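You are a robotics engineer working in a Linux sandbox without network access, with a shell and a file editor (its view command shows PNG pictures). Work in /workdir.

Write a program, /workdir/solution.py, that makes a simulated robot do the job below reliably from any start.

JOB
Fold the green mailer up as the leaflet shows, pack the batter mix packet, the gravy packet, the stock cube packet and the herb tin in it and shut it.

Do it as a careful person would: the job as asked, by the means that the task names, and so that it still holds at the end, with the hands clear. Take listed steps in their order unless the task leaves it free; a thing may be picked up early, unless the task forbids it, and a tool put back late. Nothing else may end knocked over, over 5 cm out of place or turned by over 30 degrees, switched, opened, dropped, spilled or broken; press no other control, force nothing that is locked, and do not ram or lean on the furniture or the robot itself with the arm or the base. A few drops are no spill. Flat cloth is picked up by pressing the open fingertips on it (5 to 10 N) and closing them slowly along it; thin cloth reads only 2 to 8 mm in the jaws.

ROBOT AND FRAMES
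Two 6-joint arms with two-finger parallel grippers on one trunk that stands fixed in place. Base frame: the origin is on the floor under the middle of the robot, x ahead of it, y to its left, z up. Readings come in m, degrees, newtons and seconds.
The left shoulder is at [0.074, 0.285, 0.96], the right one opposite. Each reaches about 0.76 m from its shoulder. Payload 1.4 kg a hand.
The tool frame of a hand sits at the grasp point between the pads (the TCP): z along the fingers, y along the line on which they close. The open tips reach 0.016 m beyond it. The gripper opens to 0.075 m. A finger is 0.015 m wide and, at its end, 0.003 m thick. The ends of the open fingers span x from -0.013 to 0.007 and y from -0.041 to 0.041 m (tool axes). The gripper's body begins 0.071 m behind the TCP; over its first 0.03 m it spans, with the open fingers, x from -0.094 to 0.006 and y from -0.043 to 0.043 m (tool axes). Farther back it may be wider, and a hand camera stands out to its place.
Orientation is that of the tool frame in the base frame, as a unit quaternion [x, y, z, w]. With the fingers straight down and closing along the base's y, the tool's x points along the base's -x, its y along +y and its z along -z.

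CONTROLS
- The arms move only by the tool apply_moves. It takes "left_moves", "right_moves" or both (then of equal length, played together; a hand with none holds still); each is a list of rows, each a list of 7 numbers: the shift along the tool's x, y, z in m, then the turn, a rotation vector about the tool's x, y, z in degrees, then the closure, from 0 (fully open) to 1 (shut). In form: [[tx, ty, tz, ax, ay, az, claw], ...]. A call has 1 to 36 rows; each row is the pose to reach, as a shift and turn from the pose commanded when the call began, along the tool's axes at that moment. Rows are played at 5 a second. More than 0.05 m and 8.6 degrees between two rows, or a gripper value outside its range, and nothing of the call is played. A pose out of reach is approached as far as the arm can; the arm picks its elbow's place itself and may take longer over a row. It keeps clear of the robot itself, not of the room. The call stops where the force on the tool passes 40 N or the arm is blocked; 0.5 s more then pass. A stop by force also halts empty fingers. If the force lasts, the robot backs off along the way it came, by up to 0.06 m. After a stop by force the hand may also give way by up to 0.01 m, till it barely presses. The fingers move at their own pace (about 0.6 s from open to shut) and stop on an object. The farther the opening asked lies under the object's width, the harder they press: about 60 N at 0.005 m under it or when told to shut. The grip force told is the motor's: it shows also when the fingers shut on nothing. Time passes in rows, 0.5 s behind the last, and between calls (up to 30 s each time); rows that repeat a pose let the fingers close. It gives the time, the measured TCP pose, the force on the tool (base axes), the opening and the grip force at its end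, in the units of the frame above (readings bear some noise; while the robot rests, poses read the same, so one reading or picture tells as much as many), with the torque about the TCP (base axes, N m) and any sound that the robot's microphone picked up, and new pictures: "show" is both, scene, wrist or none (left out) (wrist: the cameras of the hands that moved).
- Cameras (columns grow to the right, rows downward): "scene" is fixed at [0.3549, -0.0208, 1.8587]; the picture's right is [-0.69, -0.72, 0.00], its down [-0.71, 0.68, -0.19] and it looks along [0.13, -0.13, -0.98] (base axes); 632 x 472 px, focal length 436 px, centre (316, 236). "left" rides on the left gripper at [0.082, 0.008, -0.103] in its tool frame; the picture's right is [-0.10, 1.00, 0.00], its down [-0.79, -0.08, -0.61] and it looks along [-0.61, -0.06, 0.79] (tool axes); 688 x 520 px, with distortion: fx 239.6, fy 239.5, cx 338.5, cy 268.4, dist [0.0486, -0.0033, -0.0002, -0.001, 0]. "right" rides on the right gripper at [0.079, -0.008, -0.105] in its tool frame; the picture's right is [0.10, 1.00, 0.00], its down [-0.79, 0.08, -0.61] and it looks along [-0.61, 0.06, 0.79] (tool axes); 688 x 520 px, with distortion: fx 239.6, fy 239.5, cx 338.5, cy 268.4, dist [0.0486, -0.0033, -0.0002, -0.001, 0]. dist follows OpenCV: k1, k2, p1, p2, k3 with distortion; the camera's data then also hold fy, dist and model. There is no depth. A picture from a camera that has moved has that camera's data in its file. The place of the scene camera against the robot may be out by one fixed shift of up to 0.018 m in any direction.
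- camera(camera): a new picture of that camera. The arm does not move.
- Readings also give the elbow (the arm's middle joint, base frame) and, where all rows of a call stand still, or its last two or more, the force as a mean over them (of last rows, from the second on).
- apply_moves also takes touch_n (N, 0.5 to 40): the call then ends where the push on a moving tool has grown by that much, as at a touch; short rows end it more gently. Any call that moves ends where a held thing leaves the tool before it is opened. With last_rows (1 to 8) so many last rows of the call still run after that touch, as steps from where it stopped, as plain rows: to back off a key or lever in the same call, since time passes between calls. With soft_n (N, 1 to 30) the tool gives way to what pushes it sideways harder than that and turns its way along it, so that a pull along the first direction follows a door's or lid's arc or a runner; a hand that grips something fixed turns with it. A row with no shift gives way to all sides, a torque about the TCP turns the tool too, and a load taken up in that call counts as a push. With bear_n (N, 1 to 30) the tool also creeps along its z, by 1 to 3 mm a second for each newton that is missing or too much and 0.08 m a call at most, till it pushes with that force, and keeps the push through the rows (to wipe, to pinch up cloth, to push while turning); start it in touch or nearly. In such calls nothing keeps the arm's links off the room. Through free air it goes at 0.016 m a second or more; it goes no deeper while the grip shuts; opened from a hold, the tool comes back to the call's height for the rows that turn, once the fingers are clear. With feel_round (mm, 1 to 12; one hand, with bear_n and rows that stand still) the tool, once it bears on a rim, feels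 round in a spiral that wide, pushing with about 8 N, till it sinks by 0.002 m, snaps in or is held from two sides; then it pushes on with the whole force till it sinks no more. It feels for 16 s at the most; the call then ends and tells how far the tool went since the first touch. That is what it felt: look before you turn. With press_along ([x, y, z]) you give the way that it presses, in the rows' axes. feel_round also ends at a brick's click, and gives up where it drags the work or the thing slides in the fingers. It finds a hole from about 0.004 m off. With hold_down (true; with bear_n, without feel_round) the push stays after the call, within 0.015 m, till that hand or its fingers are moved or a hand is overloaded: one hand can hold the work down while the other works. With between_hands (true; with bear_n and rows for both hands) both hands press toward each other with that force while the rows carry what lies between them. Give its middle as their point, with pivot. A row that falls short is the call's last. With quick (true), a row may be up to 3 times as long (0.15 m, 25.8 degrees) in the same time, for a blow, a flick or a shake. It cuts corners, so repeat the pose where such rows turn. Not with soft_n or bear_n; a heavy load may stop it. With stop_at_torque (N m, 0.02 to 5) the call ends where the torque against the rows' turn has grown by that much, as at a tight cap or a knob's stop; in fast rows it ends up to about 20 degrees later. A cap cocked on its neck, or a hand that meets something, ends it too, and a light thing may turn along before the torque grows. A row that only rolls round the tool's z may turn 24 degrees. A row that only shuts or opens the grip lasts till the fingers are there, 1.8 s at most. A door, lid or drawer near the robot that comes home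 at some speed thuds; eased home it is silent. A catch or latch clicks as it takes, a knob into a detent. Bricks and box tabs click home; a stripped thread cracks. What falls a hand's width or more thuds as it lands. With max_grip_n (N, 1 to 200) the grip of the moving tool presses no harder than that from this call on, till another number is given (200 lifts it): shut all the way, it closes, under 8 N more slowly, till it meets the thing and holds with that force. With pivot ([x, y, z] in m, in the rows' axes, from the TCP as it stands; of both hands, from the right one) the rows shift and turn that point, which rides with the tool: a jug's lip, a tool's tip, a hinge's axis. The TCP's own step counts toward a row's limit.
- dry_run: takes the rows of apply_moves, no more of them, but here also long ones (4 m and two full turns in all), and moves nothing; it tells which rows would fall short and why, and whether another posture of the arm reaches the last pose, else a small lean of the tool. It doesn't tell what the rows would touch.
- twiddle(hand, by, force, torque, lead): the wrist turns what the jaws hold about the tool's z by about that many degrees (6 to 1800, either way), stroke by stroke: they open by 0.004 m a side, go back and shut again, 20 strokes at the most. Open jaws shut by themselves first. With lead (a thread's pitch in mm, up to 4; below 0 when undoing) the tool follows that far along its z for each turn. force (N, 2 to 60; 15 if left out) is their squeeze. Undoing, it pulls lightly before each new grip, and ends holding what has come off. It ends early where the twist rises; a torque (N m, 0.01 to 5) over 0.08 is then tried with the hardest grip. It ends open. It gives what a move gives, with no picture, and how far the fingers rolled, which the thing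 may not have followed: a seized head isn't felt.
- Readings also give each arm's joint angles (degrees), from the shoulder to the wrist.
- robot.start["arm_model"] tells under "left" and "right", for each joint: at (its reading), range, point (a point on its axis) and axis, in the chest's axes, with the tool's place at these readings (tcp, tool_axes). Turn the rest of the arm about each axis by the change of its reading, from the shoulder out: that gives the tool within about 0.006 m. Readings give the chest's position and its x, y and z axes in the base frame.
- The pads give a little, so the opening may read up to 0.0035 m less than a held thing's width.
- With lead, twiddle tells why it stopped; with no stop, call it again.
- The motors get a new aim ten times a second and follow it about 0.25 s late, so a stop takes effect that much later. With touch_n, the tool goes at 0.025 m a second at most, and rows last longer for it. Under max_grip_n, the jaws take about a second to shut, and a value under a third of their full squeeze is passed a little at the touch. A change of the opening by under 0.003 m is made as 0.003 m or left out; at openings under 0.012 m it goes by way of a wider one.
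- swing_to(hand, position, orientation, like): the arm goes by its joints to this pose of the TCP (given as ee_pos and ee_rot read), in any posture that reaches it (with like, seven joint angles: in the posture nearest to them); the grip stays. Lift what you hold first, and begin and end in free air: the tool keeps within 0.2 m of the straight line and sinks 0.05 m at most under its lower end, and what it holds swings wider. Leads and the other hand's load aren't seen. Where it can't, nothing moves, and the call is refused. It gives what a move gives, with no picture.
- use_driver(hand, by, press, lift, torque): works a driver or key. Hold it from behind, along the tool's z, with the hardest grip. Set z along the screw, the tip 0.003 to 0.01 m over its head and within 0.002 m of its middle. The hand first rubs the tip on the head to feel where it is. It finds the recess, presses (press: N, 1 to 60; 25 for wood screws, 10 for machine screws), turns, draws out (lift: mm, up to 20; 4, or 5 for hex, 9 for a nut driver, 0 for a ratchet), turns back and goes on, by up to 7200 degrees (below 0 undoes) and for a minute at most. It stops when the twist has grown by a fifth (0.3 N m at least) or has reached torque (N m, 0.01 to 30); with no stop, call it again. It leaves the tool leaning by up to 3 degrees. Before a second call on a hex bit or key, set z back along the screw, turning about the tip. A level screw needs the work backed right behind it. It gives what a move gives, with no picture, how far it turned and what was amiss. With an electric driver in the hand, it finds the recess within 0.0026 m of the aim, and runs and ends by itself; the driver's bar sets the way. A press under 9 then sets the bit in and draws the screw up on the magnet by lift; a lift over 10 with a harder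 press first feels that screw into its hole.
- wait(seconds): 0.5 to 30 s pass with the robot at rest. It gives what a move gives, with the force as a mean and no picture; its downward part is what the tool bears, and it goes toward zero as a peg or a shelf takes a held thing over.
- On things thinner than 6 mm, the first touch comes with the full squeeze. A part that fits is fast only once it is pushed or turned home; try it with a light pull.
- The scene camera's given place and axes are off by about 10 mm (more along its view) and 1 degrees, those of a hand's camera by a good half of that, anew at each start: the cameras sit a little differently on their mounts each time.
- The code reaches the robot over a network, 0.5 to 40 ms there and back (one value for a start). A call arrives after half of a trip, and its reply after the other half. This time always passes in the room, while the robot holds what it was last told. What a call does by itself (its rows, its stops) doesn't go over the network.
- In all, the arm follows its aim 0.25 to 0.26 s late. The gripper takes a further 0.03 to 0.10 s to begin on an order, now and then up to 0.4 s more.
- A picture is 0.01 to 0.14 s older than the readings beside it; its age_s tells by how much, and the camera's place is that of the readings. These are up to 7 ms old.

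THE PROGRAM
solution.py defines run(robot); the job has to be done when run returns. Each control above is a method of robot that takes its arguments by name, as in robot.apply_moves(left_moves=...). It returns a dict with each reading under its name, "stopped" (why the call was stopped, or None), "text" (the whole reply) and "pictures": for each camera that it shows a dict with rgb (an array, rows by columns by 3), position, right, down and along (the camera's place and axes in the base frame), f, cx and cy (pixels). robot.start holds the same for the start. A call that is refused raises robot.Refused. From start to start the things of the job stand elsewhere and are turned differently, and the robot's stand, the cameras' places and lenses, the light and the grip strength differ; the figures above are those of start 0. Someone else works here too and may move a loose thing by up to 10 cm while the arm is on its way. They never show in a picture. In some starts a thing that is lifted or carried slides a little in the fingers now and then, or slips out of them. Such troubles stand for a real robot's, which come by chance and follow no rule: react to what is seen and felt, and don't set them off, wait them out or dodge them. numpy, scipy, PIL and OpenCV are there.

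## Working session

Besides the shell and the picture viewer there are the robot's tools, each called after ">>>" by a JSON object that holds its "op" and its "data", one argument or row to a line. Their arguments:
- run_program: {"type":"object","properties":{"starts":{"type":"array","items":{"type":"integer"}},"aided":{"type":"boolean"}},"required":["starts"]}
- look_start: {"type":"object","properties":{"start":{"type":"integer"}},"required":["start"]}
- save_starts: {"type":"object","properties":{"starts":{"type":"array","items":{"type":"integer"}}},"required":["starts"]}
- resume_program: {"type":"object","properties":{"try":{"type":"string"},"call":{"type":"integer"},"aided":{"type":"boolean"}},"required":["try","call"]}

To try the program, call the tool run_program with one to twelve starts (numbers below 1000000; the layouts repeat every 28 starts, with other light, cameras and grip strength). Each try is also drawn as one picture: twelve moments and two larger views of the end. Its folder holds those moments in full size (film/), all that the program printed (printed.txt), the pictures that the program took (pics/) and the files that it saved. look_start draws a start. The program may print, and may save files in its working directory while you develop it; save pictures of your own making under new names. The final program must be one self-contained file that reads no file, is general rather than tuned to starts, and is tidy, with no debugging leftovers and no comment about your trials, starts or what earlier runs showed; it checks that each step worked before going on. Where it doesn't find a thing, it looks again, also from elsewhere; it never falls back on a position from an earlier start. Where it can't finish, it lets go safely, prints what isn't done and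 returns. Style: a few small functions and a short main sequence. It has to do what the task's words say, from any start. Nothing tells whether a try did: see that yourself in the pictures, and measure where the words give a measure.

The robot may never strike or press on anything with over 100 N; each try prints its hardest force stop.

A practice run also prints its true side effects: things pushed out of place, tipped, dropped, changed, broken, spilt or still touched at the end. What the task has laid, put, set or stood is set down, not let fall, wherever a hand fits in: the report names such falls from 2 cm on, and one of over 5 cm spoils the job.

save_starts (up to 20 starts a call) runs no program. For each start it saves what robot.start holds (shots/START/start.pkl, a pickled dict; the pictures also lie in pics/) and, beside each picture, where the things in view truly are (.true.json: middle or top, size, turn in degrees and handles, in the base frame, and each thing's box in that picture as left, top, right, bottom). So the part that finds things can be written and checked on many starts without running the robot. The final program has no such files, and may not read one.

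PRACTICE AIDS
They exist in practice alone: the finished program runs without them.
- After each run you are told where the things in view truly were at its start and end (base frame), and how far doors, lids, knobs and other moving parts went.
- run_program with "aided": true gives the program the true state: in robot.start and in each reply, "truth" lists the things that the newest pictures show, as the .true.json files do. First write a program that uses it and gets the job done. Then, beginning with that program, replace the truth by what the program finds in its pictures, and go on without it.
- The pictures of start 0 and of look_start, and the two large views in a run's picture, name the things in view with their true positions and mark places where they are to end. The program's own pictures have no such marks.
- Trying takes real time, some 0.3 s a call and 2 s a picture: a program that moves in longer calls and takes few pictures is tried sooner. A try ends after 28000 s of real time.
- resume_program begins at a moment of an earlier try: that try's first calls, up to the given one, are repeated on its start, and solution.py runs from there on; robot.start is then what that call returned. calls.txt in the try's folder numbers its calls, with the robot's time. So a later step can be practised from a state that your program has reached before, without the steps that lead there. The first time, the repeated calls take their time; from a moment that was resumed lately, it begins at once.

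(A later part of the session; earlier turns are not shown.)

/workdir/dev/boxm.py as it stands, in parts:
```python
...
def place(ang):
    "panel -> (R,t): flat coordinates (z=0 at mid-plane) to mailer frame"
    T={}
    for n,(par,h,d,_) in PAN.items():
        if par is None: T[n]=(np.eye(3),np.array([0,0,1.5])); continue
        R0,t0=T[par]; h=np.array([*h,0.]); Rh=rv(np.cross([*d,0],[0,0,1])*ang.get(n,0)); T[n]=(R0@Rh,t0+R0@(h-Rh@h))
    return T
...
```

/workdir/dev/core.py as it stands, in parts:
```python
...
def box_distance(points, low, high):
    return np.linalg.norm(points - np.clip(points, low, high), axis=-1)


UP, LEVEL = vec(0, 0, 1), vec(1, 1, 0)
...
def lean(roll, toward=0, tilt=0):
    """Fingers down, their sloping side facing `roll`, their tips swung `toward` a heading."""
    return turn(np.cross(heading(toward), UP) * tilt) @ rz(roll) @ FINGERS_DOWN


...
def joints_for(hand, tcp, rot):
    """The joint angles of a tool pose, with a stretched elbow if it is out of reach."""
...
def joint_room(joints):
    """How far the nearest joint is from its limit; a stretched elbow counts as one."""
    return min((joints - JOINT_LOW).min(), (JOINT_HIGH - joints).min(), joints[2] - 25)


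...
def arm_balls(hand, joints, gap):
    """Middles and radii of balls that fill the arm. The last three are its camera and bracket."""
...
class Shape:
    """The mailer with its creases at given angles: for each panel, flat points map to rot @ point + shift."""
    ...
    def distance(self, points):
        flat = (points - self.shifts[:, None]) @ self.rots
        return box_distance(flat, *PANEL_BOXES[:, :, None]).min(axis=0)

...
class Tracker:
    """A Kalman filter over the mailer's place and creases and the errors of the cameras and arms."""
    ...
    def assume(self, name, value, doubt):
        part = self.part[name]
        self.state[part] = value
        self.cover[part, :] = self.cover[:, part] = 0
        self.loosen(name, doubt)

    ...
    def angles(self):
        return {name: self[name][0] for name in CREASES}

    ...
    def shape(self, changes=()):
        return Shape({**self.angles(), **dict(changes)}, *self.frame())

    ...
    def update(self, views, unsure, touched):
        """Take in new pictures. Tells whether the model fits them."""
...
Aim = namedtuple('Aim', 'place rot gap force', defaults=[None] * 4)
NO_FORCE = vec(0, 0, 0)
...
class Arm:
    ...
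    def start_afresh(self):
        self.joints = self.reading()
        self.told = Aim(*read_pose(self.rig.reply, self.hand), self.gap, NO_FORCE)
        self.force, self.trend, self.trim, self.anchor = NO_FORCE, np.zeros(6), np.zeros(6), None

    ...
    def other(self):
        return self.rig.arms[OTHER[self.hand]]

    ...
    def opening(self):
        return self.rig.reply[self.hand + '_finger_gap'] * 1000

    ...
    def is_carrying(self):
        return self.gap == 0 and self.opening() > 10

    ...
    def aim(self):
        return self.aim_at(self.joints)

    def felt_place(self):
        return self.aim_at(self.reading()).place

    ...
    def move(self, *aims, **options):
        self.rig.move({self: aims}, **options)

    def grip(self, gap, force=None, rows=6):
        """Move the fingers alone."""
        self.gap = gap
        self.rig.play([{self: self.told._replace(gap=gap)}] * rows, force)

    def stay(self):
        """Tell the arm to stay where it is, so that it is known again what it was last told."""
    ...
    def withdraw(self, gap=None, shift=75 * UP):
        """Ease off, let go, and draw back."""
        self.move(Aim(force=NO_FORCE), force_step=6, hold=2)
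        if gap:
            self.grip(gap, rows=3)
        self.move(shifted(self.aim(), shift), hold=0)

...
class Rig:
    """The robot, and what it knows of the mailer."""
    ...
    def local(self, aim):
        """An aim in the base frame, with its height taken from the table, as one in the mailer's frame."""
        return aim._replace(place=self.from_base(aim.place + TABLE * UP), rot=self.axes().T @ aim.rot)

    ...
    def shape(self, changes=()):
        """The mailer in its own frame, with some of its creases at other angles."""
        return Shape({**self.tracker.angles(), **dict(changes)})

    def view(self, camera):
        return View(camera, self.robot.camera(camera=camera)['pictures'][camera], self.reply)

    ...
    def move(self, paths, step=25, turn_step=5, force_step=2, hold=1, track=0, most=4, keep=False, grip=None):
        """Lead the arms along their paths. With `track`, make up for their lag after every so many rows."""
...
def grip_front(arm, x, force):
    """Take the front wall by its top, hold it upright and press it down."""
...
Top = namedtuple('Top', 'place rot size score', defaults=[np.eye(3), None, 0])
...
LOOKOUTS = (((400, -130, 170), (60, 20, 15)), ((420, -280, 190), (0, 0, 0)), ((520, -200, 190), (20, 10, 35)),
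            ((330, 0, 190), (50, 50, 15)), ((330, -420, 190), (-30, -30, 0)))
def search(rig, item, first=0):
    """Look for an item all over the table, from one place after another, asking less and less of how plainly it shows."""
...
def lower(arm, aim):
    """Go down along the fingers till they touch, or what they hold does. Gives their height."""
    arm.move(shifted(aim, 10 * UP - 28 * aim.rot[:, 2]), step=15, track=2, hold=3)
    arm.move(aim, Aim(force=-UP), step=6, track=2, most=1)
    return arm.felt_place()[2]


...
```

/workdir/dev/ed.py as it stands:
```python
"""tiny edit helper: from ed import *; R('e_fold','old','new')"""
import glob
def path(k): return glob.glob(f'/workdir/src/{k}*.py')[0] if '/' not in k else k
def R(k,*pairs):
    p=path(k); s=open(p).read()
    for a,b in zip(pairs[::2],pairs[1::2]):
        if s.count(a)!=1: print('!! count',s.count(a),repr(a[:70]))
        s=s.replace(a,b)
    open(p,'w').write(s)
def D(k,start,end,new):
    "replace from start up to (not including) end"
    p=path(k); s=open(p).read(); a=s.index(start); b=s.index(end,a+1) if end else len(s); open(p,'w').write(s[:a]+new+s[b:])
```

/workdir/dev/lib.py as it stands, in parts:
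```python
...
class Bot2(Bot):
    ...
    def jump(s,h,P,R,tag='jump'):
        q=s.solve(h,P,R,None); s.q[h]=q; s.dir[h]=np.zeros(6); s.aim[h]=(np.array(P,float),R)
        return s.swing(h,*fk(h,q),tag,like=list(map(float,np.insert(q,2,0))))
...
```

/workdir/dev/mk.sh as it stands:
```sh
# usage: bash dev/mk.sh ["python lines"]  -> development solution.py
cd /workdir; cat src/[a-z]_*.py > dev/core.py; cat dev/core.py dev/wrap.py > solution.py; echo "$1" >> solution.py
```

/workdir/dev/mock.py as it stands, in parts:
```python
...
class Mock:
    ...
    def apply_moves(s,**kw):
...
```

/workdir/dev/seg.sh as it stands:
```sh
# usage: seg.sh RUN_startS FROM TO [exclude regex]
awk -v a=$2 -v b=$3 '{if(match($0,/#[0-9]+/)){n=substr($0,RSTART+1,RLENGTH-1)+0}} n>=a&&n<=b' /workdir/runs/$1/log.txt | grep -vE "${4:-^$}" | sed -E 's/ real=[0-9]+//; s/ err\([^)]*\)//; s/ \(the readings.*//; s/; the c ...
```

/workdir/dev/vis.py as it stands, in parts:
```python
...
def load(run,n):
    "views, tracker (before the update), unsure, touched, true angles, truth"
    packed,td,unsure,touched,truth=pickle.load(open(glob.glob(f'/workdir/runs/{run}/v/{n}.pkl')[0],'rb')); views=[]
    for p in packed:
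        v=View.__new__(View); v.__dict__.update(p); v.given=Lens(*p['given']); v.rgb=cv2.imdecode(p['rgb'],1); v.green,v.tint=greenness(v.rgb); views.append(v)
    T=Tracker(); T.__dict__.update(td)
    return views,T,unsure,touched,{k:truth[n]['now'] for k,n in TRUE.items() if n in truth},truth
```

```bash
cd /workdir; cat > dev/grasps.py <<'E'
import re,glob,collections
rows=[]
for f in sorted(glob.glob('/workdir/runs/1[2-5]*/log.txt')):
    if int(f.split('/')[3][:3])<123: continue
    item=None; cur=None
    for l in open(f):
        m=re.search(r'== #\d+ pack_item (\w+)',l)
        if m: item=m[1]; cur=None; last=''
        if not item: continue
        m=re.search(r'#(\d+) grip r\((-?\d+) (-?\d+) (-?\d+)\).* g(\d+)',l)
        if m and 'pick_up' in last:
            if not cur: cur=[f.split('/')[3],item,0,0,'']; rows.append(cur)
            cur[2:4]=int(m[4]),int(m[5]); n0=int(m[1])
        m=re.search(r'!#(\d+) stopped.*row (\d+).*left the tool',l)
        if m and cur and not cur[4]: cur[4]=f'lost+{int(m[1])-n0}r{m[2]}'
        if 'PACK' in l or 'STEP' in l: item=None
        last=l
print(len(rows))
c=collections.Counter((r[1],min(r[2]//4*4,16)) for r in rows); print(sorted(c.items()))
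for r in rows:
    if r[4] or r[2]>=13: print(*r)
E
python3 dev/grasps.py
cat > dev/cover.py <<'E'
import sys,os,importlib.util,numpy as np
sp=importlib.util.spec_from_file_location('sol','/workdir/dev/core.py'); S=importlib.util.module_from_spec(sp); sp.loader.exec_module(S)
vec=S.vec
xs,ys=np.arange(160,760,40),np.arange(120,-600,-40)
def cover(place,leaning):
    rot=S.lean(*leaning); tcp=vec(*place)+S.TABLE*S.UP-rot@S.FINGERTIP
    j=S.joints_for('right',tcp,rot); m,r=S.arm_balls('right',j,75)
    eye=tcp+rot@vec(79,-8,-105); ax=rot@vec((.1,1,0),(-.79,.08,-.61),(-.61,.06,.79)).T
    ok=np.ones((len(xs),len(ys)),bool)
    for dx,dy in ((45,0),(-45,0),(0,45),(0,-45)):
        P=np.dstack([*np.meshgrid(xs+dx,ys+dy,indexing='ij'),np.full(ok.shape,S.TABLE+24)]); L=(P-eye)@ax
        f=L[...,:2]/np.maximum(L[...,2:],1); q=(f**2).sum(-1,keepdims=True); p=f*(1+.0486*np.minimum(q,6))*239.6+[338,268]
        ok&=(p[...,0]>5)&(p[...,0]<683)&(p[...,1]>5)&(p[...,1]<232+np.maximum(abs(p[...,0]-338)-80,0)*.9)&(np.linalg.norm(L,axis=2)<520)
    return ok,round(S.joint_room(j),1),round((S.box_distance(m,*S.TRUNK)-r).min()),np.round(j)
def show(looks):
    maps=[]
    for l in looks:
        ok,*info=cover(*l); maps.append(ok); print(l,*info)
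    for i,x in enumerate(xs): print(x,' '.join(''.join(str(k) for k,m in enumerate(maps) if m[i,n])[:3].ljust(3,'.') for n in range(len(ys))))
    print('   ',' '.join(str(abs(y)).ljust(3) for y in ys))
if __name__=='__main__': show(eval(sys.argv[1]) if sys.argv[1:] else S.LOOKOUTS)
E
python3 dev/cover.py
```

```text
375
[(('batte', -4), 1), (('batte', 0), 29), (('batte', 4), 41), (('batte', 8), 12), (('batte', 12), 4), (('batte', 16), 6), (('gravy', 0), 29), (('gravy', 4), 50), (('gravy', 8), 10), (('gravy', 12), 1), (('gravy', 16), 3), (('herb', 0), 30), (('herb', 4), 26), (('herb', 8), 23), (('herb', 12), 12), (('herb', 16), 4), (('stock', 0), 38), (('stock', 4), 45), (('stock', 8), 7), (('stock', 12), 3), (('stock', 16), 1)]
123_start65 batte 17 49 
127_start62 gravy 5 41 lost+1r5
127_start68 stock 15 35 
127_start69 herb 13 41 
128_start57 gravy 23 0 
128_start57 gravy 18 41 
128_start61 herb 13 40 
128_start66 herb 13 42 
128_start78 herb 13 40 
128_start79 batte 13 47 
131_start69 herb 13 41 
131_start77 stock 13 35 
131_start87 stock 4 33 lost+1r5
131_start91 gravy 15 43 
131_start93 batte 17 49 
132_start100 herb 14 41 
132_start73 herb 11 40 lost+1r5
132_start81 herb 15 40 
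137_start133 herb 16 40 
137_start134 herb 5 40 lost+1r5
137_start135 gravy 7 42 lost+2r14
137_start135 batte 17 47 
137_start136 herb 15 40 
137_start137 batte 25 0 
137_start137 batte 3 47 lost+1r5
137_start140 herb 3 40 lost+1r5
139_start152 gravy 28 0 
140_start157 batte 15 48 
140_start158 batte 16 47 
140_start177 herb 19 0 
140_start178 batte 8 47 lost+1r5
140_start178 batte 15 47 
140_start178 herb 15 42 lost+2r6
140_start180 stock 17 33 
141_start162 herb 25 1 
141_start162 herb 13 39 
141_start167 herb 4 40 lost+1r5
141_start177 batte 17 49 
144_start184 herb 17 41 
((400, -130, 170), (60, 20, 15)) 36.9 24 [ 31.  18.  96.  51.  93. -29.]
((420, -280, 190), (0, 0, 0)) 12.6 24 [ 3. 29. 75. 75. 90.  3.]
((520, -200, 190), (20, 10, 35)) 57.1 24 [14. 20. 94. 31. 92. -7.]
((330, 0, 190), (50, 50, 15)) 29.9 24 [48. 23. 84. 58. 89. -2.]
((330, -420, 190), (-30, -30, 0)) 18.5 24 [-25.  14.  96.  70.  90.   5.]
160 3.. 3.. ... ... ... ... ... ... ... ... ... ... ... ... ... ... ... ...
200 03. 03. 03. ... ... ... ... ... ... ... ... ... ... ... ... ... 4.. 4..
240 03. 03. 03. 0.. 0.. 0.. ... ... ... ... ... ... ... ... 4.. 4.. 4.. 4..
280 3.. 03. 03. 03. 0.. 0.. 0.. ... ... ... ... ... 4.. 4.. 4.. 4.. 4.. 4..
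320 3.. 3.. 3.. 3.. 03. 0.. 0.. ... ... ... 4.. 4.. 4.. 4.. 4.. 4.. 4.. ...
360 ... 3.. 3.. 13. 013 01. 01. 01. 14. 14. 14. 14. 14. 14. 14. ... ... ...
400 ... ... 13. 13. 13. 013 01. 014 14. 14. 14. 14. 1.. 1.. 1.. 1.. 1.. ...
440 ... 1.. 13. 13. 13. 13. 013 014 014 14. 14. 1.. 1.. 1.. 1.. 1.. 1.. 1..
480 ... ... 1.. 123 123 123 03. 04. 04. 4.. 4.. ... ... 1.. 1.. 1.. 1.. 1..
520 2.. 2.. 12. 123 123 23. 023 024 04. 04. ... ... ... ... 1.. 1.. 1.. 1..
560 2.. 2.. 2.. 23. 23. 23. 023 024 024 024 ... ... ... ... ... 1.. 1.. 1..
600 2.. 2.. 2.. 23. 23. 23. 023 02. 024 02. 2.. 2.. ... ... ... ... 1.. 1..
640 ... 2.. 2.. 23. 23. 23. 023 02. 02. 02. 02. 2.. 2.. 2.. ... ... ... ...
680 ... 2.. ... ... 2.. 2.. 02. 02. 02. 02. 2.. 2.. 2.. 2.. 2.. ... ... ...
720 ... ... ... ... ... 02. 02. 02. 02. 02. 2.. 2.. 2.. 2.. 2.. ... ... ...
    120 80  40  0   40  80  120 160 200 240 280 320 360 400 440 480 520 560
```

```bash
cd /workdir/dev; cat > cover2.py <<'E'
from cover import *
import itertools,pickle
own,arms,T,*_=pickle.load(open(sorted(__import__('glob').glob('/workdir/runs/144_start205/st/585.pkl'))[0],'rb'))
t=S.Tracker(); t.__dict__.update(T); shape=S.Shape(t.angles(),vec(380,60,S.TABLE),S.SQUARE_ON)
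def room(place,leaning):
    rot=S.lean(*leaning); j=S.joints_for('right',vec(*place)+S.TABLE*S.UP-rot@S.FINGERTIP,rot); m,r=S.arm_balls('right',j,75); return round((shape.distance(m)-r).min())
print([room(*l) for l in S.LOOKOUTS])
C=[]
for x,y,z,roll,tilt in itertools.product(range(240,581,40),range(-480,41,60),(190,),(-30,0,30,60,90),(-15,0,15,30)):
    l=((x,y,z),(roll,roll,tilt)); ok,jr,tr,j=cover(*l)
    if jr>10 and tr>=20 and room(*l)>50 and abs(j[5])<85: C.append((l,ok))
print(len(C))
n=cover(*S.LOOKOUTS[0])[0]*1; out=[S.LOOKOUTS[0]]
w=np.ones(n.shape); w[:,ys>-20]=0.25; w[xs>700]*=.3; w[:,ys<-540]*=.3
for k in range(6):
    l,ok=max(C,key=lambda c:(c[1]*w*0.15**n).sum()); n+=ok; out.append(l)
show(out)
E
python3 cover2.py
```

```text
[47, 140, 73, 63, 298]
736
((400, -130, 170), (60, 20, 15)) 36.9 24 [ 31.  18.  96.  51.  93. -29.]
((240, -360, 190), (30, 30, 30)) 28.1 24 [-34. -30. 136.  60.  63. -60.]
((480, -240, 190), (0, 0, 30)) 51.3 24 [  9.  14. 100.  37.  95.   8.]
((280, -240, 190), (-30, -30, 0)) 20.3 24 [  9.  -2. 115.  68.  90.  39.]
((320, -240, 190), (-30, -30, 30)) 39.7 24 [ 23. -14. 127.  48. 113.  48.]
((520, -240, 190), (0, 0, 30)) 48.5 24 [ 8. 23. 88. 39. 94.  7.]
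((280, -180, 190), (-30, -30, -15)) 12.5 24 [ 15.  11. 104.  75.  80.  44.]
160 ... ... ... ... 1.. 1.. 16. 16. 16. 16. 6.. 36. 36. 36. 36. 36. 3.. ...
200 0.. 0.. 0.. ... 16. 16. 16. 16. 16. 136 136 36. 36. 36. 36. 36. 36. 3..
240 0.. 0.. 06. 06. 016 016 16. 136 136 13. 13. 13. 136 36. 346 36. 36. 3..
280 6.. 06. 06. 06. 016 013 013 13. 13. 13. 13. 13. 14. 14. 34. 34. 346 34.
320 6.. 6.. 6.. 36. 036 013 03. 13. 13. 14. 14. 14. 14. 14. 14. 4.. 4.. 4..
360 6.. 6.. 6.. 36. 036 03. 03. 034 14. 14. 14. 14. 14. 14. 14. 14. 14. 4..
400 6.. 6.. 6.. 36. 3.. 034 034 04. 4.. 14. 14. 14. 14. 14. 14. 14. 14. ...
440 6.. 6.. 36. 36. 3.. 34. 04. 04. 04. 4.. 14. 14. 14. 14. 14. 14. 14. ...
480 6.. 6.. 36. 3.. 234 234 024 024 024 4.. 4.. 14. 14. 14. 1.. 1.. 1.. 1..
520 ... 6.. 26. 23. 234 245 024 024 024 024 24. 2.. 12. 12. 12. 12. 1.. 1..
560 ... 2.. 25. 245 245 245 024 024 024 025 25. 25. 25. 25. 25. 25. 2.. ...
600 ... 25. 25. 25. 245 245 024 024 025 025 25. 25. 25. 25. 25. 25. 25. 2..
640 ... 5.. 25. 25. 25. 25. 025 025 025 025 025 25. 25. 25. 25. 25. 25. 25.
680 ... ... 5.. 25. 25. 5.. 05. 05. 05. 025 25. 25. 25. 25. 25. 25. 25. 5..
720 ... ... ... 5.. 5.. 0.. 0.. 0.. 0.. 05. 5.. 5.. 5.. 25. 25. 5.. 5.. ...
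    120 80  40  0   40  80  120 160 200 240 280 320 360 400 440 480 520 560
```

```bash
cd /workdir; python3 dev/cover.py "(((400,-130,170),(60,20,15)),((260,-340,190),(30,30,28)),((500,-240,190),(0,0,30)),((280,-200,190),(-25,-25,-10)),((330,0,190),(50,50,15)),((350,-300,190),(-30,-30,20)))" | cut -c1-80; grep -n "GAP" runs/144_start198/log.txt | cut -c1-150; n=$(grep -m1 GAP runs/144_start198/log.txt | grep -oE "#[0-9]+" | head -1 | tr -d '#'); bash dev/seg.sh 144_start198 $((n-22)) $((n+14)) | cut -c1-130; awk '$1>115&&$1<160{printf "%s@%s%s ", $1,$2,($4=="apply_moves"?"":":" substr($4,1,3))}' runs/143_start198/calls.txt; echo; awk '$1>115&&$1<160{printf "%s@%s%s ", $1,$2,($4=="apply_moves"?"":":" substr($4,1,3))}' runs/144_start198/calls.txt; echo; cat runs/138_start145/printed.txt | cut -c1-150
```

```text
((400, -130, 170), (60, 20, 15)) 36.9 24 [ 31.  18.  96.  51.  93. -29.]
((260, -340, 190), (30, 30, 28)) 32.5 24 [-22. -28. 135.  56.  68. -49.]
((500, -240, 190), (0, 0, 30)) 50.1 24 [ 9. 18. 94. 38. 94.  8.]
((280, -200, 190), (-25, -25, -10)) 14.4 24 [ 14.   8. 106.  74.  84.  38.]
((330, 0, 190), (50, 50, 15)) 29.9 24 [48. 23. 84. 58. 89. -2.]
((350, -300, 190), (-30, -30, 20)) 37.3 24 [  3.  -5. 117.  51. 101.  31.]
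160 4.. 4.. ... ... ... 1.. 1.. 1.. 13. 3.. 3.. 3.. 3.. 3.. 3.. 3.. ... ...
200 04. 04. 04. 1.. 1.. 13. 13. 13. 13. 13. 3.. 3.. 3.. 3.. 3.. 3.. 3.. ...
240 04. 04. 04. 03. 013 013 13. 13. 13. 13. 13. 13. 3.. 3.. 3.. 3.. 3.. ...
280 4.. 034 034 034 013 013 013 13. 13. 1.. 1.. 1.. 1.. 5.. 35. 35. 35. 5..
320 4.. 34. 34. 34. 013 013 01. 1.. 1.. 1.. 1.. 15. 15. 15. 5.. 5.. 35. 5..
360 ... 34. 34. 34. 034 0.. 0.. 01. 1.. 15. 15. 15. 15. 15. 15. 15. 5.. 5..
400 3.. 3.. 34. 34. 34. 04. 0.. 05. 5.. 15. 15. 15. 15. 15. 15. 15. 15. 5..
440 3.. 3.. 34. 34. 4.. 4.. 045 05. 05. 5.. 15. 15. 15. 15. 1.. 1.. 1.. ...
480 ... 3.. 3.. 4.. 4.. 45. 045 05. 05. 5.. 5.. 15. 1.. 1.. 1.. 1.. 1.. ...
520 ... ... 3.. 24. 24. 245 024 025 025 025 2.. 2.. 12. 1.. 1.. 1.. 1.. ...
560 ... ... 2.. 24. 24. 245 024 025 025 02. 2.. 2.. 2.. 12. 12. 12. ... ...
600 ... 2.. 2.. 24. 245 245 024 025 02. 02. 2.. 2.. 2.. 2.. 2.. 2.. 2.. ...
640 ... 2.. 2.. 24. 24. 24. 024 025 02. 02. 02. 2.. 2.. 2.. 2.. 2.. 2.. 2..
680 ... ... 2.. 2.. 2.. 2.. 02. 02. 02. 02. 2.. 2.. 2.. 2.. 2.. 2.. 2.. ...
720 ... ... ... ... 2.. 0.. 0.. 0.. 0.. 0.. ... 2.. 2.. 2.. 2.. 2.. ... ...
    120 80  40  0   40  80  120 160 200 240 280 320 360 400 440 480 520 560
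80:   !#165 GAP 7
#145 LOOK slr 0.96 at(393 178 -91) F~33/35
#147 LOOK r 0.97 d(3 1 -2)
#149 bear_down r(23 33 13) e(1 0 0) F(3 -2 0) g0 
#152 bear_down r(20 35 5) e(-2 2 2) F(1 0 4) g0 
#153 bear_down r(24 31 -3) e(2 -2 -6) F(1 2 20) g0 
#155 LOOK l 1.00 d(-3 0 0)
#157 raise_front l(-28 -129 26) e(1 2 0) F(-1 0 1) g75 
#158 raise_front l(-29 -112 29) e(0 8 3) F(0 -7 2) g75 F=40 
   !#165 GAP 7
#168 raise_front l(-31 -25 30) e(-1 -5 0) F(1 -10 17) g75 F=154 LFe=-53 RFe=-53 
#170 raise_front l(-30 -93 99) e(-2 0 -2) F(-1 0 -1) g75 F=89 LFe=-32 RFe=-29 
#177 LOOK slr 0.81 at(394 178 -91) F~89/89 LFe~-32/-32 RFe~-31/-29
== #177 STEP fold the back wall t=262
== #177 raise_back 0 t=262
#179 LOOK r 0.94 d(0 -1 -2)
116@176.2 117@177.6 118@177.6:cam 119@177.7:cam 120@177.7:cam 121@183.7 122@183.7:cam 123@184.9 124@186.3 125@187.2 126@188.1 127@189.1 128@190.8 129@196.6 130@196.6:cam 131@196.8:cam 132@196.8:cam 133@199.4 134@200.7 135@206.7 136@209.7 137@209.8:cam 138@209.8:cam 139@209.8:cam 140@214.6 141@214.6:cam 142@214.8:cam 143@214.8:cam 144@214.9:cam 145@217.4 146@218.5 147@219.4 148@220.4 149@221.3 150@223.0 151@228.8 152@228.9:cam 153@230.1 154@231.2 155@232.6 156@233.5 157@234.4 158@235.4 159@236.3 
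116@173.2 117@174.2 118@175.1 119@176.2 120@177.3 121@178.5 122@179.6 123@180.8 124@181.9 125@182.8 126@185.3 127@186.4 128@187.3 129@188.3 130@189.3 131@190.2 132@192.0 133@193.1 134@194.2 135@195.4 136@196.5 137@197.4 138@199.6 139@201.5 140@202.7 141@208.7 142@212.5 143@212.5:cam 144@212.6:cam 145@212.6:cam 146@216.8 147@216.8:cam 148@218.1 149@219.2 150@220.2 151@221.1 152@222.0 153@223.8 154@229.6 155@229.7:cam 156@230.9 157@232.1 158@233.4 159@234.3 
Stopped in crease_side: stopped in row 3 (left hand): the force on the tool passed its limit at 40 N (the readings are from after the stop); the comma
The mailer is folded, packed and shut.
```

```bash
cd /workdir; awk '$1>95&&$1<121{printf "%s@%s%s ", $1,$2,($4=="apply_moves"?"":":" substr($4,1,3))}' runs/143_start198/calls.txt; echo; awk '$1>100&&$1<119{printf "%s@%s%s ", $1,$2,($4=="apply_moves"?"":":" substr($4,1,3))}' runs/144_start198/calls.txt; echo; bash dev/seg.sh 144_start198 104 140 | cut -c1-130; python3 -c "
from PIL import Image
Image.open('runs/143_start198/film.png').crop((0,0,1280,200)).resize((1920,300),Image.LANCZOS).save('view/f198.png')"
```

```text
96@147.7 97@148.6 98@149.5 99@150.6 100@151.8 101@152.9 102@154.0 103@155.2 104@156.3 105@157.8 106@158.9 107@160.0 108@161.5 109@167.7 110@168.4:swi 111@172.6 112@173.3:swi 113@173.4:cam 114@173.4:cam 115@173.4:cam 116@176.2 117@177.6 118@177.6:cam 119@177.7:cam 120@177.7:cam 
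101@145.8:wai 102@148.6 103@152.0 104@152.0:cam 105@152.1:cam 106@154.5 107@155.8 108@157.2 109@159.4 110@165.0 111@165.0:cam 112@169.9 113@169.9:cam 114@171.1 115@172.3 116@173.2 117@174.2 118@175.1 
#105 LOOK sl 0.94 at(385 175 -89) B~34/34
#108 withdraw<let_go r(60 -39 88) e(-4 3 6) F(-2 3 0) g73 M+(3 0 0 t0) 
#111 LOOK l 0.95 d(-5 2 0)
#113 LOOK r 0.96 d(2 -4 0)
#115 bear_down r(81 114 11) e(1 -1 -2) F(2 -2 2) g0 M+(-1 12 0 t32) 
#118 bear_down r(79 117 6) e(-1 2 3) F(1 -2 5) g0 M+(-1 1 0 t32) 
#119 bear_down r(79 117 6) e(-1 2 3) F(3 -2 5) g0 M+(0 0 0 t32) 
#120 withdraw<lift_front_edge r(78 117 7) e(-2 2 4) F(3 -2 3) g0 M+(0 0 0 t32) 
#121 withdraw<lift_front_edge r(77 120 83) e(-3 5 5) F(1 -1 0) g0 M+(0 0 0 t32) 
#125 lift_front_edge l(-36 -113 5) e(0 -1 1) F(1 -6 13) g75 M+(0 -8 -1 t6) 
#126 lift_front_edge r(56 -11 69) e(3 -1 -4) F(2 -2 -1) g0 M+(0 0 0 t6) 
#128 bear_down r(51 -9 16) e(-2 1 3) F(-1 0 2) g0 M+(0 0 0 t6) B=31 
#131 bear_down r(49 -8 8) e(-4 2 5) F(1 0 7) g0 M+(-2 2 -1 t2) F=9 
#132 bear_down r(52 -14 -3) e(-1 -4 -6) F(2 1 24) g0 F=15 
#137 lift_front_edge l(-37 -76 50) e(-1 8 2) F(-2 -5 1) g75 M+(0 2 -1 t0) F=70 
#138 lift_front_edge l(-35 -122 84) e(1 3 -2) F(-1 1 -2) g75 F=35 
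```

View /workdir/view/f198.png

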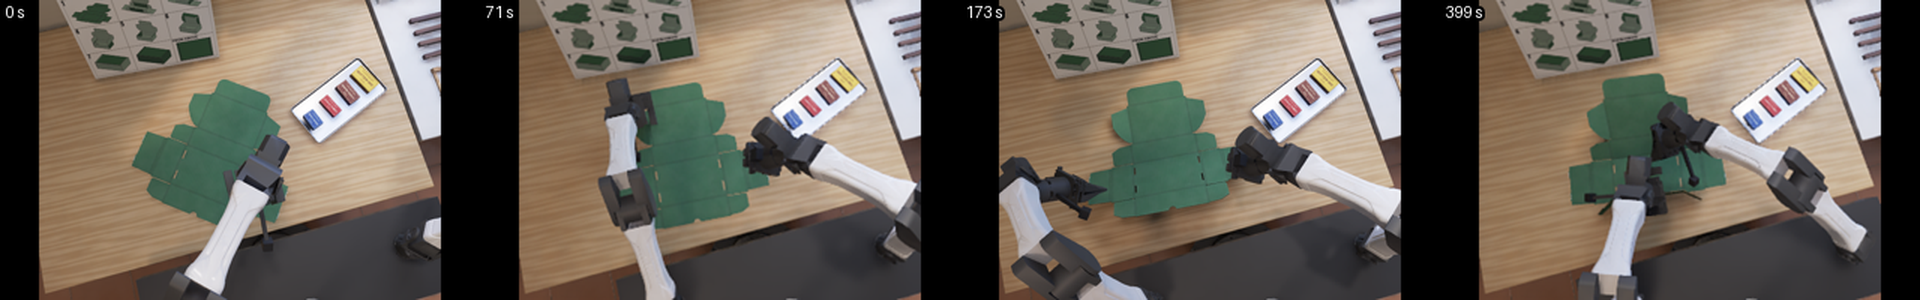

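```bash
cd /workdir; for f in runs/13[1-9]*/log.txt runs/14*/log.txt; do l=$(grep -m1 -E "^ *#[0-9]+ lift_front_edge l" $f); [ -n "$l" ] && echo "$(echo $l | grep -oE 'F\([^)]*\)' | tr -d 'F()' | awk '{print $3}') $(basename $(dirname $f)) $(echo $l | sed -E 's/ err\([^)]*\)//; s/lift_front_edge//' | cut -c1-75) $(grep -B12 -m1 -E '^ *#[0-9]+ lift_front_edge l' $f | grep -oE 'at\([^)]*\)' | tail -1)"; done | sort -rn > /tmp/lf.txt; wc -l < /tmp/lf.txt; head -9 /tmp/lf.txt; cut -d' ' -f1 /tmp/lf.txt | tr '\n' ' '; sed -n '/^def crease_side/,/^def is_curled/p' src/e_fold.py; grep -n "withdraw(\(gap\|[0-9a-z]\)\|\.grip(" src/e_fold.py | cut -c1-110
```

```text
67
13 144_start198 #125  l(-36 -113 5) e(0 -1 1) F(1 -6 13) g75 M+(0 -8 -1 t6) at(385 175 -89)
11 140_start160 #103  l(-37 -117 3) e(-1 -5 -1) F(1 -6 11) g74 M+(0 -8 0 t6) B=30 IK!2 at(361 254 -90)
8 132_start103 #107  l(-36 -113 5) e(0 -1 1) F(1 -4 8) g75 M+(-1 -9 -1 t7) B=31 at(371 178 -88)
8 131_start87 #103  l(-36 -110 5) e(0 2 1) F(2 -4 8) g75 M+(-1 -8 -1 t7) B=32 at(368 187 -86)
3 141_start164 #103  l(-36 -111 4) e(0 1 0) F(1 -2 3) g75 M+(0 -6 -1 t13) B=32 at(381 178 -88)
2 144_start205 #105  l(-34 -109 5) e(2 3 1) F(1 0 2) g74 M+(0 -7 0 t13) at(370 188 -87)
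2 144_start204 #105  l(-34 -109 5) e(2 3 1) F(1 -1 2) g75 M+(0 -7 0 t16) B=32 at(381 178 -88)
2 144_start184 #145  l(-35 -108 5) e(1 4 1) F(1 -1 2) g75 M+(0 -6 0 t14) B=31 at(381 174 -87)
2 141_start177 #105  l(-36 -108 5) e(0 4 1) F(1 -2 2) g75 M+(0 -5 0 t22) B=33 at(356 175 -89)
13 11 8 8 3 2 2 2 2 2 2 2 2 2 2 2 2 2 2 2 2 2 2 2 2 1 1 1 1 1 1 1 1 1 1 1 1 1 1 1 1 1 1 1 1 1 1 1 1 1 1 1 1 1 1 1 1 1 0 0 0 0 0 0 0 0 0 def crease_side(rig, arm, effort):
    """Tip the mailer to get a finger under its flat side, and raise that part of the way.

    In a second try the finger goes under the outer wall itself, as one of the creases beyond it may have given first.
    """
    def at(*row):
        aim = pushing_side(arm, *row)
        return shifted(aim, (arm.mirrored(108, 0, 8) - aim.place) * (0.4, 0, 0.4) * min(effort, 1))

    under = at(4.5, 0, 0, 50)
    outside = under._replace(place=arm.mirrored(262, -35, 12))
    hold_for_side(arm)
    arm.approach(shifted(outside, arm.mirrored(5, 0, 53)))
    arm.move(outside, step=15, track=3)
    held = tip_up(arm.other, 66.5, 19 + 2 * effort)
    arm.move(under, step=10, track=3, most=2)
    expect_side(arm, 38, 1, 1)
    rig.move({arm: [at(10, 4, 3, 50, 0, 2)], arm.other: [Aim(*held[:2]), held]}, step=8, force_step=4)
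    arm.move(*(at(*row) for row in SIDE_ROLLING[:4]), step=10, turn_step=8, track=3, hold=4)
    arm.move(at(45, 0, 0, 35), Aim(arm.mirrored(250, -30, 85)), Aim(arm.mirrored(250, -30, 130)),
             step=20, turn_step=8, force_step=4, hold=0)


def is_curled(arm):
62:                arm.withdraw(min(arm.opening() + 27, FULL_GAP) * (arm.opening() > 1), rise * UP - 70 * rot[
187:    arm.withdraw(gap=30)
221:    arm.grip(0, 50)
258:    arm.grip(0, squeeze)
262:    arm.grip(FULL_GAP, rows=3)
424:    arm.grip(0, 40)
428:    arm.withdraw(30, -60 * arm.aim().rot[:, 2])
441:    arm.other.withdraw(gap=30)
579:        arm.grip(0, squeeze, rows=4)
581:        arm.grip(arm.opening() + 7, rows=3)
583:        arm.grip(0, 8)
615:        arm.withdraw(gap=38)
671:    arm.grip(0, 40)
676:    arm.withdraw(30, -65 * arm.aim().rot[:, 2])
720:    arm.withdraw(shift=140 * UP)
```

```bash
cd /workdir; sed -n 431,447p src/e_fold.py; cat > dev/e1.py <<'E'
from ed import *
R('f', '''LOOKOUTS = (((400, -130, 170), (60, 20, 15)), ((420, -280, 190), (0, 0, 0)), ((520, -200, 190), (20, 10, 35)),
            ((330, 0, 190), (50, 50, 15)), ((330, -420, 190), (-30, -30, 0)))''',
'''LOOKOUTS = (((400, -130, 170), (60, 20, 15)), ((260, -340, 190), (30, 30, 28)), ((500, -240, 190), (0, 0, 30)),
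            ((280, -200, 190), (-25, -25, -10)), ((330, 0, 190), (50, 50, 15)), ((350, -300, 190), (-30, -30, 20)))''',
'rig.local(Top(vec(500, -60, 0))), (300, 480))', 'rig.local(Top(vec(470, -90, 0))), (330, 510))',
'enough -= 0.04', 'enough -= 0.03',
'''    """Take an item by its sides. If the jaws stay too wide, they hold the tray's rim too, and go again above that."""
    height = lower(arm, aim)
    arm.move(Aim(vec(*aim.place[:2], height + 2), force=NO_FORCE), keep=True)
    arm.grip(0, 12)
    if arm.opening() > top.size[1] + 2:
        arm.grip(aim.gap, rows=3)
        arm.move(Aim(vec(*aim.place[:2], min(height + 11, top.size[2] - 2))), track=2, hold=3)
        arm.grip(0)
''', '''    """Take an item by its sides.

    Jaws that hold the tray's rim too go again above it; jaws that came down on the rim go again narrower and deeper.
    """
    def shut_at(level, **options):
        arm.move(Aim(vec(*aim.place[:2], level), force=NO_FORCE), **options)
        arm.grip(0, 12)

    height = lower(arm, aim)
    shut_at(height + 2, keep=True)
    if arm.opening() > top.size[1] + 2.5:
        arm.grip(aim.gap, rows=3)
        shut_at(min(height + 11, top.size[2] - 2), track=2, hold=3)
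    elif arm.is_carrying() and height > aim.place[2] + 6:
        arm.grip(arm.opening() + 5, rows=3)
        arm.move(Aim(aim.place), Aim(force=-UP), step=6, track=2, most=1)
        shut_at(arm.felt_place()[2] + 2, keep=True)
''')
R('d', '''        if gap:
            self.grip(gap, rows=3)
''', '''        if gap and self.opening() < 5:
            self.grip(8, rows=3)
        if gap:
            self.grip(gap, rows=3)
''', '"""Ease off, let go, and draw back."""', '"""Ease off, let go, and draw back. Card is let go by degrees, lest it jump."""')
R('e', '''    arm.withdraw(gap=30)


def bring_to''', '''    release_front(arm)


def bring_to''', 'arm.other.withdraw(gap=30)', 'release_front(arm.other)',
'''def hold_floor(rig''', '''def release_front(arm):
    """Let the front wall go. If it doesn't stay where it was, it hangs on a finger, and the other hand strips it off."""
    rig, held = arm.rig, arm.aim().place
    arm.withdraw(gap=30)
    if not rig.tracker.update([rig.view(arm.hand)], rig.unsure, True):
        arm.move(Aim(held - 22 * UP), step=12, track=3)
        grip_front(arm.other, 60, 15)
        arm.move(Aim(held + 75 * UP), step=6, track=2, most=10)
        arm.other.withdraw(gap=30)


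def hold_floor(rig''')
E
cd dev; python3 e1.py; cd ..; bash dev/mk.sh ""; cat >> solution.py <<'E'
import pickle
def run(robot):
    def show(tag):
        r = robot.apply_moves(left_moves=[[0, 0, 0, 0, 0, 0, 1 - rig.left.gap / 75]], show='scene'); rig.reply = r
        fw = {x['name']: x for x in r['truth']}.get('green mailer front wall', {})
        print(tag, r['left_ee_pos'], r['left_contact_force'], r['right_contact_force'], [v for k, v in fw.items() if isinstance(v, list) and len(v) == 3][:1], fw.get('now'))
    import importlib.util
    sp = importlib.util.spec_from_file_location('sol', '/workdir/dev/core.py'); S = importlib.util.module_from_spec(sp); sp.loader.exec_module(S)
    r = robot.apply_moves(left_moves=[[0, 0, 0, 0, 0, 0, 0.6]] * 3)
    own, arms, T, *_ = pickle.load(open('/workdir/runs/144_start201/st/177.pkl', 'rb'))
    rig = S.Rig(robot); rig.reply = r; rig.tracker.__dict__.update(T); rig.tracker.assume('place', [385, 172, -90], S.vec(10, 10, 3))
    for a in rig.arms.values():
        a.gap = a.opening(); a.stay(); a.start_afresh()
    settle = S.Tracker.settle
    def st(*a):
        v = settle(*a); print('  fit', round(v, 2)); return v
    S.Tracker.settle = st
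    gf = S.grip_front
    def g(*a):
        show('lowered'); gf(*a); show('held')
        note = rig.note
        def n(r):
            note(r); print(round(r['left_ee_pos'][2], 3), r['left_contact_force'][2], end=' | ')
        rig.note = n
    S.grip_front = g
    show('open'); S.release_front(rig.left); show('\nend')
E
```

```text
def fold_flaps(rig, arm, names, effort):
    let_go(rig)
    grip_front(arm.other, 80 if arm.side > 0 else 72, 9)
    arm.other.hold_fast()
    rig.unsure += {arm.other.hand + ' front ear'} - rig.tracker.locked
    for name in names:
        if 'wing' in name and rig.angle(name) < 30:
            crease_wing(arm, name)
        if rig.angle(name) < FOLDED_IN:
            fold_flap(arm, name, effort)
    arm.other.withdraw(gap=30)


def fold_in(rig, arm, flaps):
    names = [f'{arm.hand} {flap}' for flap in flaps]
    until(rig, lambda: min(map(rig.angle, names)) >= FOLDED_IN, fold_flaps, arm, names)
```

>>> {"op": "resume_program", "data": {
  "try": "143_start201",
  "call": 190,
  "aided": true
}}

```text
start 201: the program ran to its end; ended at 310 s after 35 calls; force stops 0; side effects: none; picture: runs/149_start201/film.png
truly, at the start (base frame, m): green mailer middle [0.449, 0.132, 0.741], turned -125.0 degrees; batter mix packet middle [0.492, -0.162, 0.755], turned -18.0 degrees; green mailer inside top [0.453, 0.13, 0.743], turned -125.0 degrees; gravy packet middle [0.465, -0.231, 0.754], turned -23.0 degrees; stock cube packet middle [0.438, -0.3, 0.753], turned -19.0 degrees; herb tin middle [0.412, -0.369, 0.754], turned -24.0 degrees; green mailer right front ear middle [0.292, 0.077, 0.741], turned to -0.0 degrees (shut 90.0, open 0.0); small steel tray middle [0.453, -0.263, 0.746], turned -21.0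 degrees; green mailer right outer wall middle [0.369, 0.016, 0.741], turned to 0.0 degrees (shut 90.0, open 0.0); green mailer right wall top middle [0.349, -0.014, 0.741], turned to 0.0 degrees (shut 90.0, open 0.0); green mailer right inner wall middle [0.329, -0.043, 0.741], turned to 0.0 degrees (shut 90.0, open 0.0); green mailer front wall middle [0.368, 0.188, 0.741], turned to 0.0 degrees (shut 90.0, open 0.0); green mailer right back ear middle [0.453, -0.034, 0.741], turned to 0.0 degrees (shut 90.0, open 0.0); green mailer right lid wing middle [0.543, -0.08, 0.741], turned to 0.0 degrees (shut 90.0, open 0.0); green mailer back wall middle [0.531, 0.076, 0.741], turned to -0.0 degrees (shut 90.0, open 0.0); green mailer left front ear middle [0.445, 0.299, 0.741], turned to -0.0 degrees (shut 90.0, open 0.0)
truly, at the end (base frame, m): green mailer middle [0.383, 0.16, 0.742], turned -90.0 degrees; batter mix packet middle [0.492, -0.162, 0.755], turned -18.0 degrees; green mailer inside top [0.387, 0.16, 0.743], turned -90.0 degrees; gravy packet middle [0.465, -0.231, 0.754], turned -23.0 degrees; stock cube packet middle [0.438, -0.3, 0.753], turned -19.0 degrees; herb tin middle [0.412, -0.369, 0.754], turned -24.0 degrees; green mailer front wall middle [0.315, 0.159, 0.774], turned to 87.3 degrees (shut 90.0, open 0.0); green mailer left front ear middle [0.301, 0.291, 0.772], turned to -26.0 degrees (shut 90.0, open 0.0); green mailer right front ear middle [0.302, 0.028, 0.772], turned to -25.8 degrees (shut 90.0, open 0.0); green mailer right outer wall middle [0.383, 0.019, 0.742], turned to 0.0 degrees (shut 90.0, open 0.0); green mailer left outer wall middle [0.383, 0.301, 0.742], turned to 0.6 degrees (shut 90.0, open 0.0); green mailer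 left wall top middle [0.382, 0.336, 0.742], turned to 0.2 degrees (shut 90.0, open 0.0); green mailer right wall top middle [0.383, -0.017, 0.742], turned to -0.0 degrees (shut 90.0, open 0.0); green mailer left inner wall middle [0.382, 0.372, 0.743], turned to 0.0 degrees (shut 90.0, open 0.0); green mailer back wall middle [0.477, 0.16, 0.758], turned to 30.8 degrees (shut 90.0, open 0.0); green mailer right inner wall middle [0.383, -0.053, 0.742], turned to -0.0 degrees (shut 90.0, open 0.0)
truly, parts that move: green mailer right front ear turns from 90 (shut) to 0 (open) degrees: -0 at the start, -25.8 to -0 on the way, -25.8 at the end; green mailer right outer wall turns from 90 (shut) to 0 (open) degrees: 0 at the start, 0 to 0 on the way, 0 at the end; green mailer right wall top turns from 90 (shut) to 0 (open) degrees: 0 at the start, 0 to 0 on the way, -0 at the end; green mailer right inner wall turns from 90 (shut) to 0 (open) degrees: 0 at the start, 0 to 0 on the way, -0 at the end; green mailer front wall turns from 90 (shut) to 0 (open) degrees: 0 at the start, 0 to 88.6 on the way, 87.3 at the end; green mailer right back ear turns from 90 (shut) to 0 (open) degrees: 0 at the start, 0 to 0 on the way, 0 at the end; green mailer right lid wing turns from 90 (shut) to 0 (open) degrees: 0 at the start, 0 to 0 on the way, 0 at the end; green mailer back wall turns from 90 (shut) to 0 (open) degrees: -0 at the start, -0 to 31.9 on the way, 30.8 at the end
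open [0.3291, 0.2146, 0.7996] [0.2, -0.5, 0.2] [0.3, -0.3, -0.2] [[0.337, 0.166, 0.801]] 87.4
  fit 0.26
lowered [0.3301, 0.2138, 0.7775] [-0.9, -0.2, 0.4] [-0.7, -0.1, -0.4] [[0.318, 0.164, 0.79]] 85.9
  fit 0.89
held [0.3293, 0.214, 0.7764] [-1.2, 1.3, 0.7] [-1.6, -1.0, 9.7] [[0.315, 0.16, 0.774]] 87.8
0.788 -1.9 | 0.801 -1.4 | 0.812 -1.2 | 0.824 -0.5 | 0.835 -1.8 | 0.846 -1.8 | 0.858 -1.1 | 0.869 -1.6 | 0.874 -1.3 | 0.874 -1.6 | 0.874 -1.9 | 0.874 -1.7 | 0.874 -1.7 | 
end [0.3161, 0.225, 0.8744] [0.3, 0.3, -1.2] [-0.1, -0.5, -0.6] [[0.315, 0.159, 0.774]] 87.3
```

```bash
cd /workdir; sed -n '/^import pickle$/,$p' solution.py | tail -27 > dev/x201c.py; head -2 dev/x201c.py; cp sol_142.py solution.py
```

```text
import pickle
def run(robot):
```

```bash
cd /workdir; ls; cp -r src src_150; wc -l src/*.py; diff -r src_141 src | head -200
```

```text
dev
pics
runs
shots
sol_134.py
sol_138.py
sol_142.py
solution.py
src
src_091
src_094
src_100
src_109
src_115
src_119
src_122
src_123
src_127
src_128
src_131
src_132
src_133
src_137
src_140
src_141
start0
view
  183 src/a_base.py
  125 src/b_model.py
  330 src/c_track.py
  329 src/d_rig.py
  741 src/e_fold.py
  292 src/f_pack.py
   27 src/g_main.py
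 2027 total
diff -r src_141/d_rig.py src/d_rig.py
195c195
<         """Ease off, let go, and draw back."""
---
>         """Ease off, let go, and draw back. Card is let go by degrees, lest it jump."""
196a197,198
>         if gap and self.opening() < 5:
>             self.grip(8, rows=3)
diff -r src_141/e_fold.py src/e_fold.py
187c187
<     arm.withdraw(gap=30)
---
>     release_front(arm)
224a225,235
> def release_front(arm):
>     """Let the front wall go. If it doesn't stay where it was, it hangs on a finger, and the other hand strips it off."""
>     rig, held = arm.rig, arm.aim().place
>     arm.withdraw(gap=30)
>     if not rig.tracker.update([rig.view(arm.hand)], rig.unsure, True):
>         arm.move(Aim(held - 22 * UP), step=12, track=3)
>         grip_front(arm.other, 60, 15)
>         arm.move(Aim(held + 75 * UP), step=6, track=2, most=10)
>         arm.other.withdraw(gap=30)
> 
> 
441c452
<     arm.other.withdraw(gap=30)
---
>     release_front(arm.other)
diff -r src_141/f_pack.py src/f_pack.py
63,64c63,64
< LOOKOUTS = (((400, -130, 170), (60, 20, 15)), ((420, -280, 190), (0, 0, 0)), ((520, -200, 190), (20, 10, 35)),
<             ((330, 0, 190), (50, 50, 15)), ((330, -420, 190), (-30, -30, 0)))
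---
> LOOKOUTS = (((400, -130, 170), (60, 20, 15)), ((260, -340, 190), (30, 30, 28)), ((500, -240, 190), (0, 0, 30)),
>             ((280, -200, 190), (-25, -25, -10)), ((330, 0, 190), (50, 50, 15)), ((350, -300, 190), (-30, -30, 20)))
73c73
<             top = find(rig, rig.view(camera), item, rig.local(Top(vec(500, -60, 0))), (300, 480))
---
>             top = find(rig, rig.view(camera), item, rig.local(Top(vec(470, -90, 0))), (330, 510))
78c78
<             enough -= 0.04
---
>             enough -= 0.03
179c179,186
<     """Take an item by its sides. If the jaws stay too wide, they hold the tray's rim too, and go again above that."""
---
>     """Take an item by its sides.
> 
>     Jaws that hold the tray's rim too go again above it; jaws that came down on the rim go again narrower and deeper.
>     """
>     def shut_at(level, **options):
>         arm.move(Aim(vec(*aim.place[:2], level), force=NO_FORCE), **options)
>         arm.grip(0, 12)
> 
181,183c188,189
<     arm.move(Aim(vec(*aim.place[:2], height + 2), force=NO_FORCE), keep=True)
<     arm.grip(0, 12)
<     if arm.opening() > top.size[1] + 2:
---
>     shut_at(height + 2, keep=True)
>     if arm.opening() > top.size[1] + 2.5:
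185,186c191,195
<         arm.move(Aim(vec(*aim.place[:2], min(height + 11, top.size[2] - 2))), track=2, hold=3)
<         arm.grip(0)
---
>         shut_at(min(height + 11, top.size[2] - 2), track=2, hold=3)
>     elif arm.is_carrying() and height > aim.place[2] + 6:
>         arm.grip(arm.opening() + 5, rows=3)
>         arm.move(Aim(aim.place), Aim(force=-UP), step=6, track=2, most=1)
>         shut_at(arm.felt_place()[2] + 2, keep=True)
```

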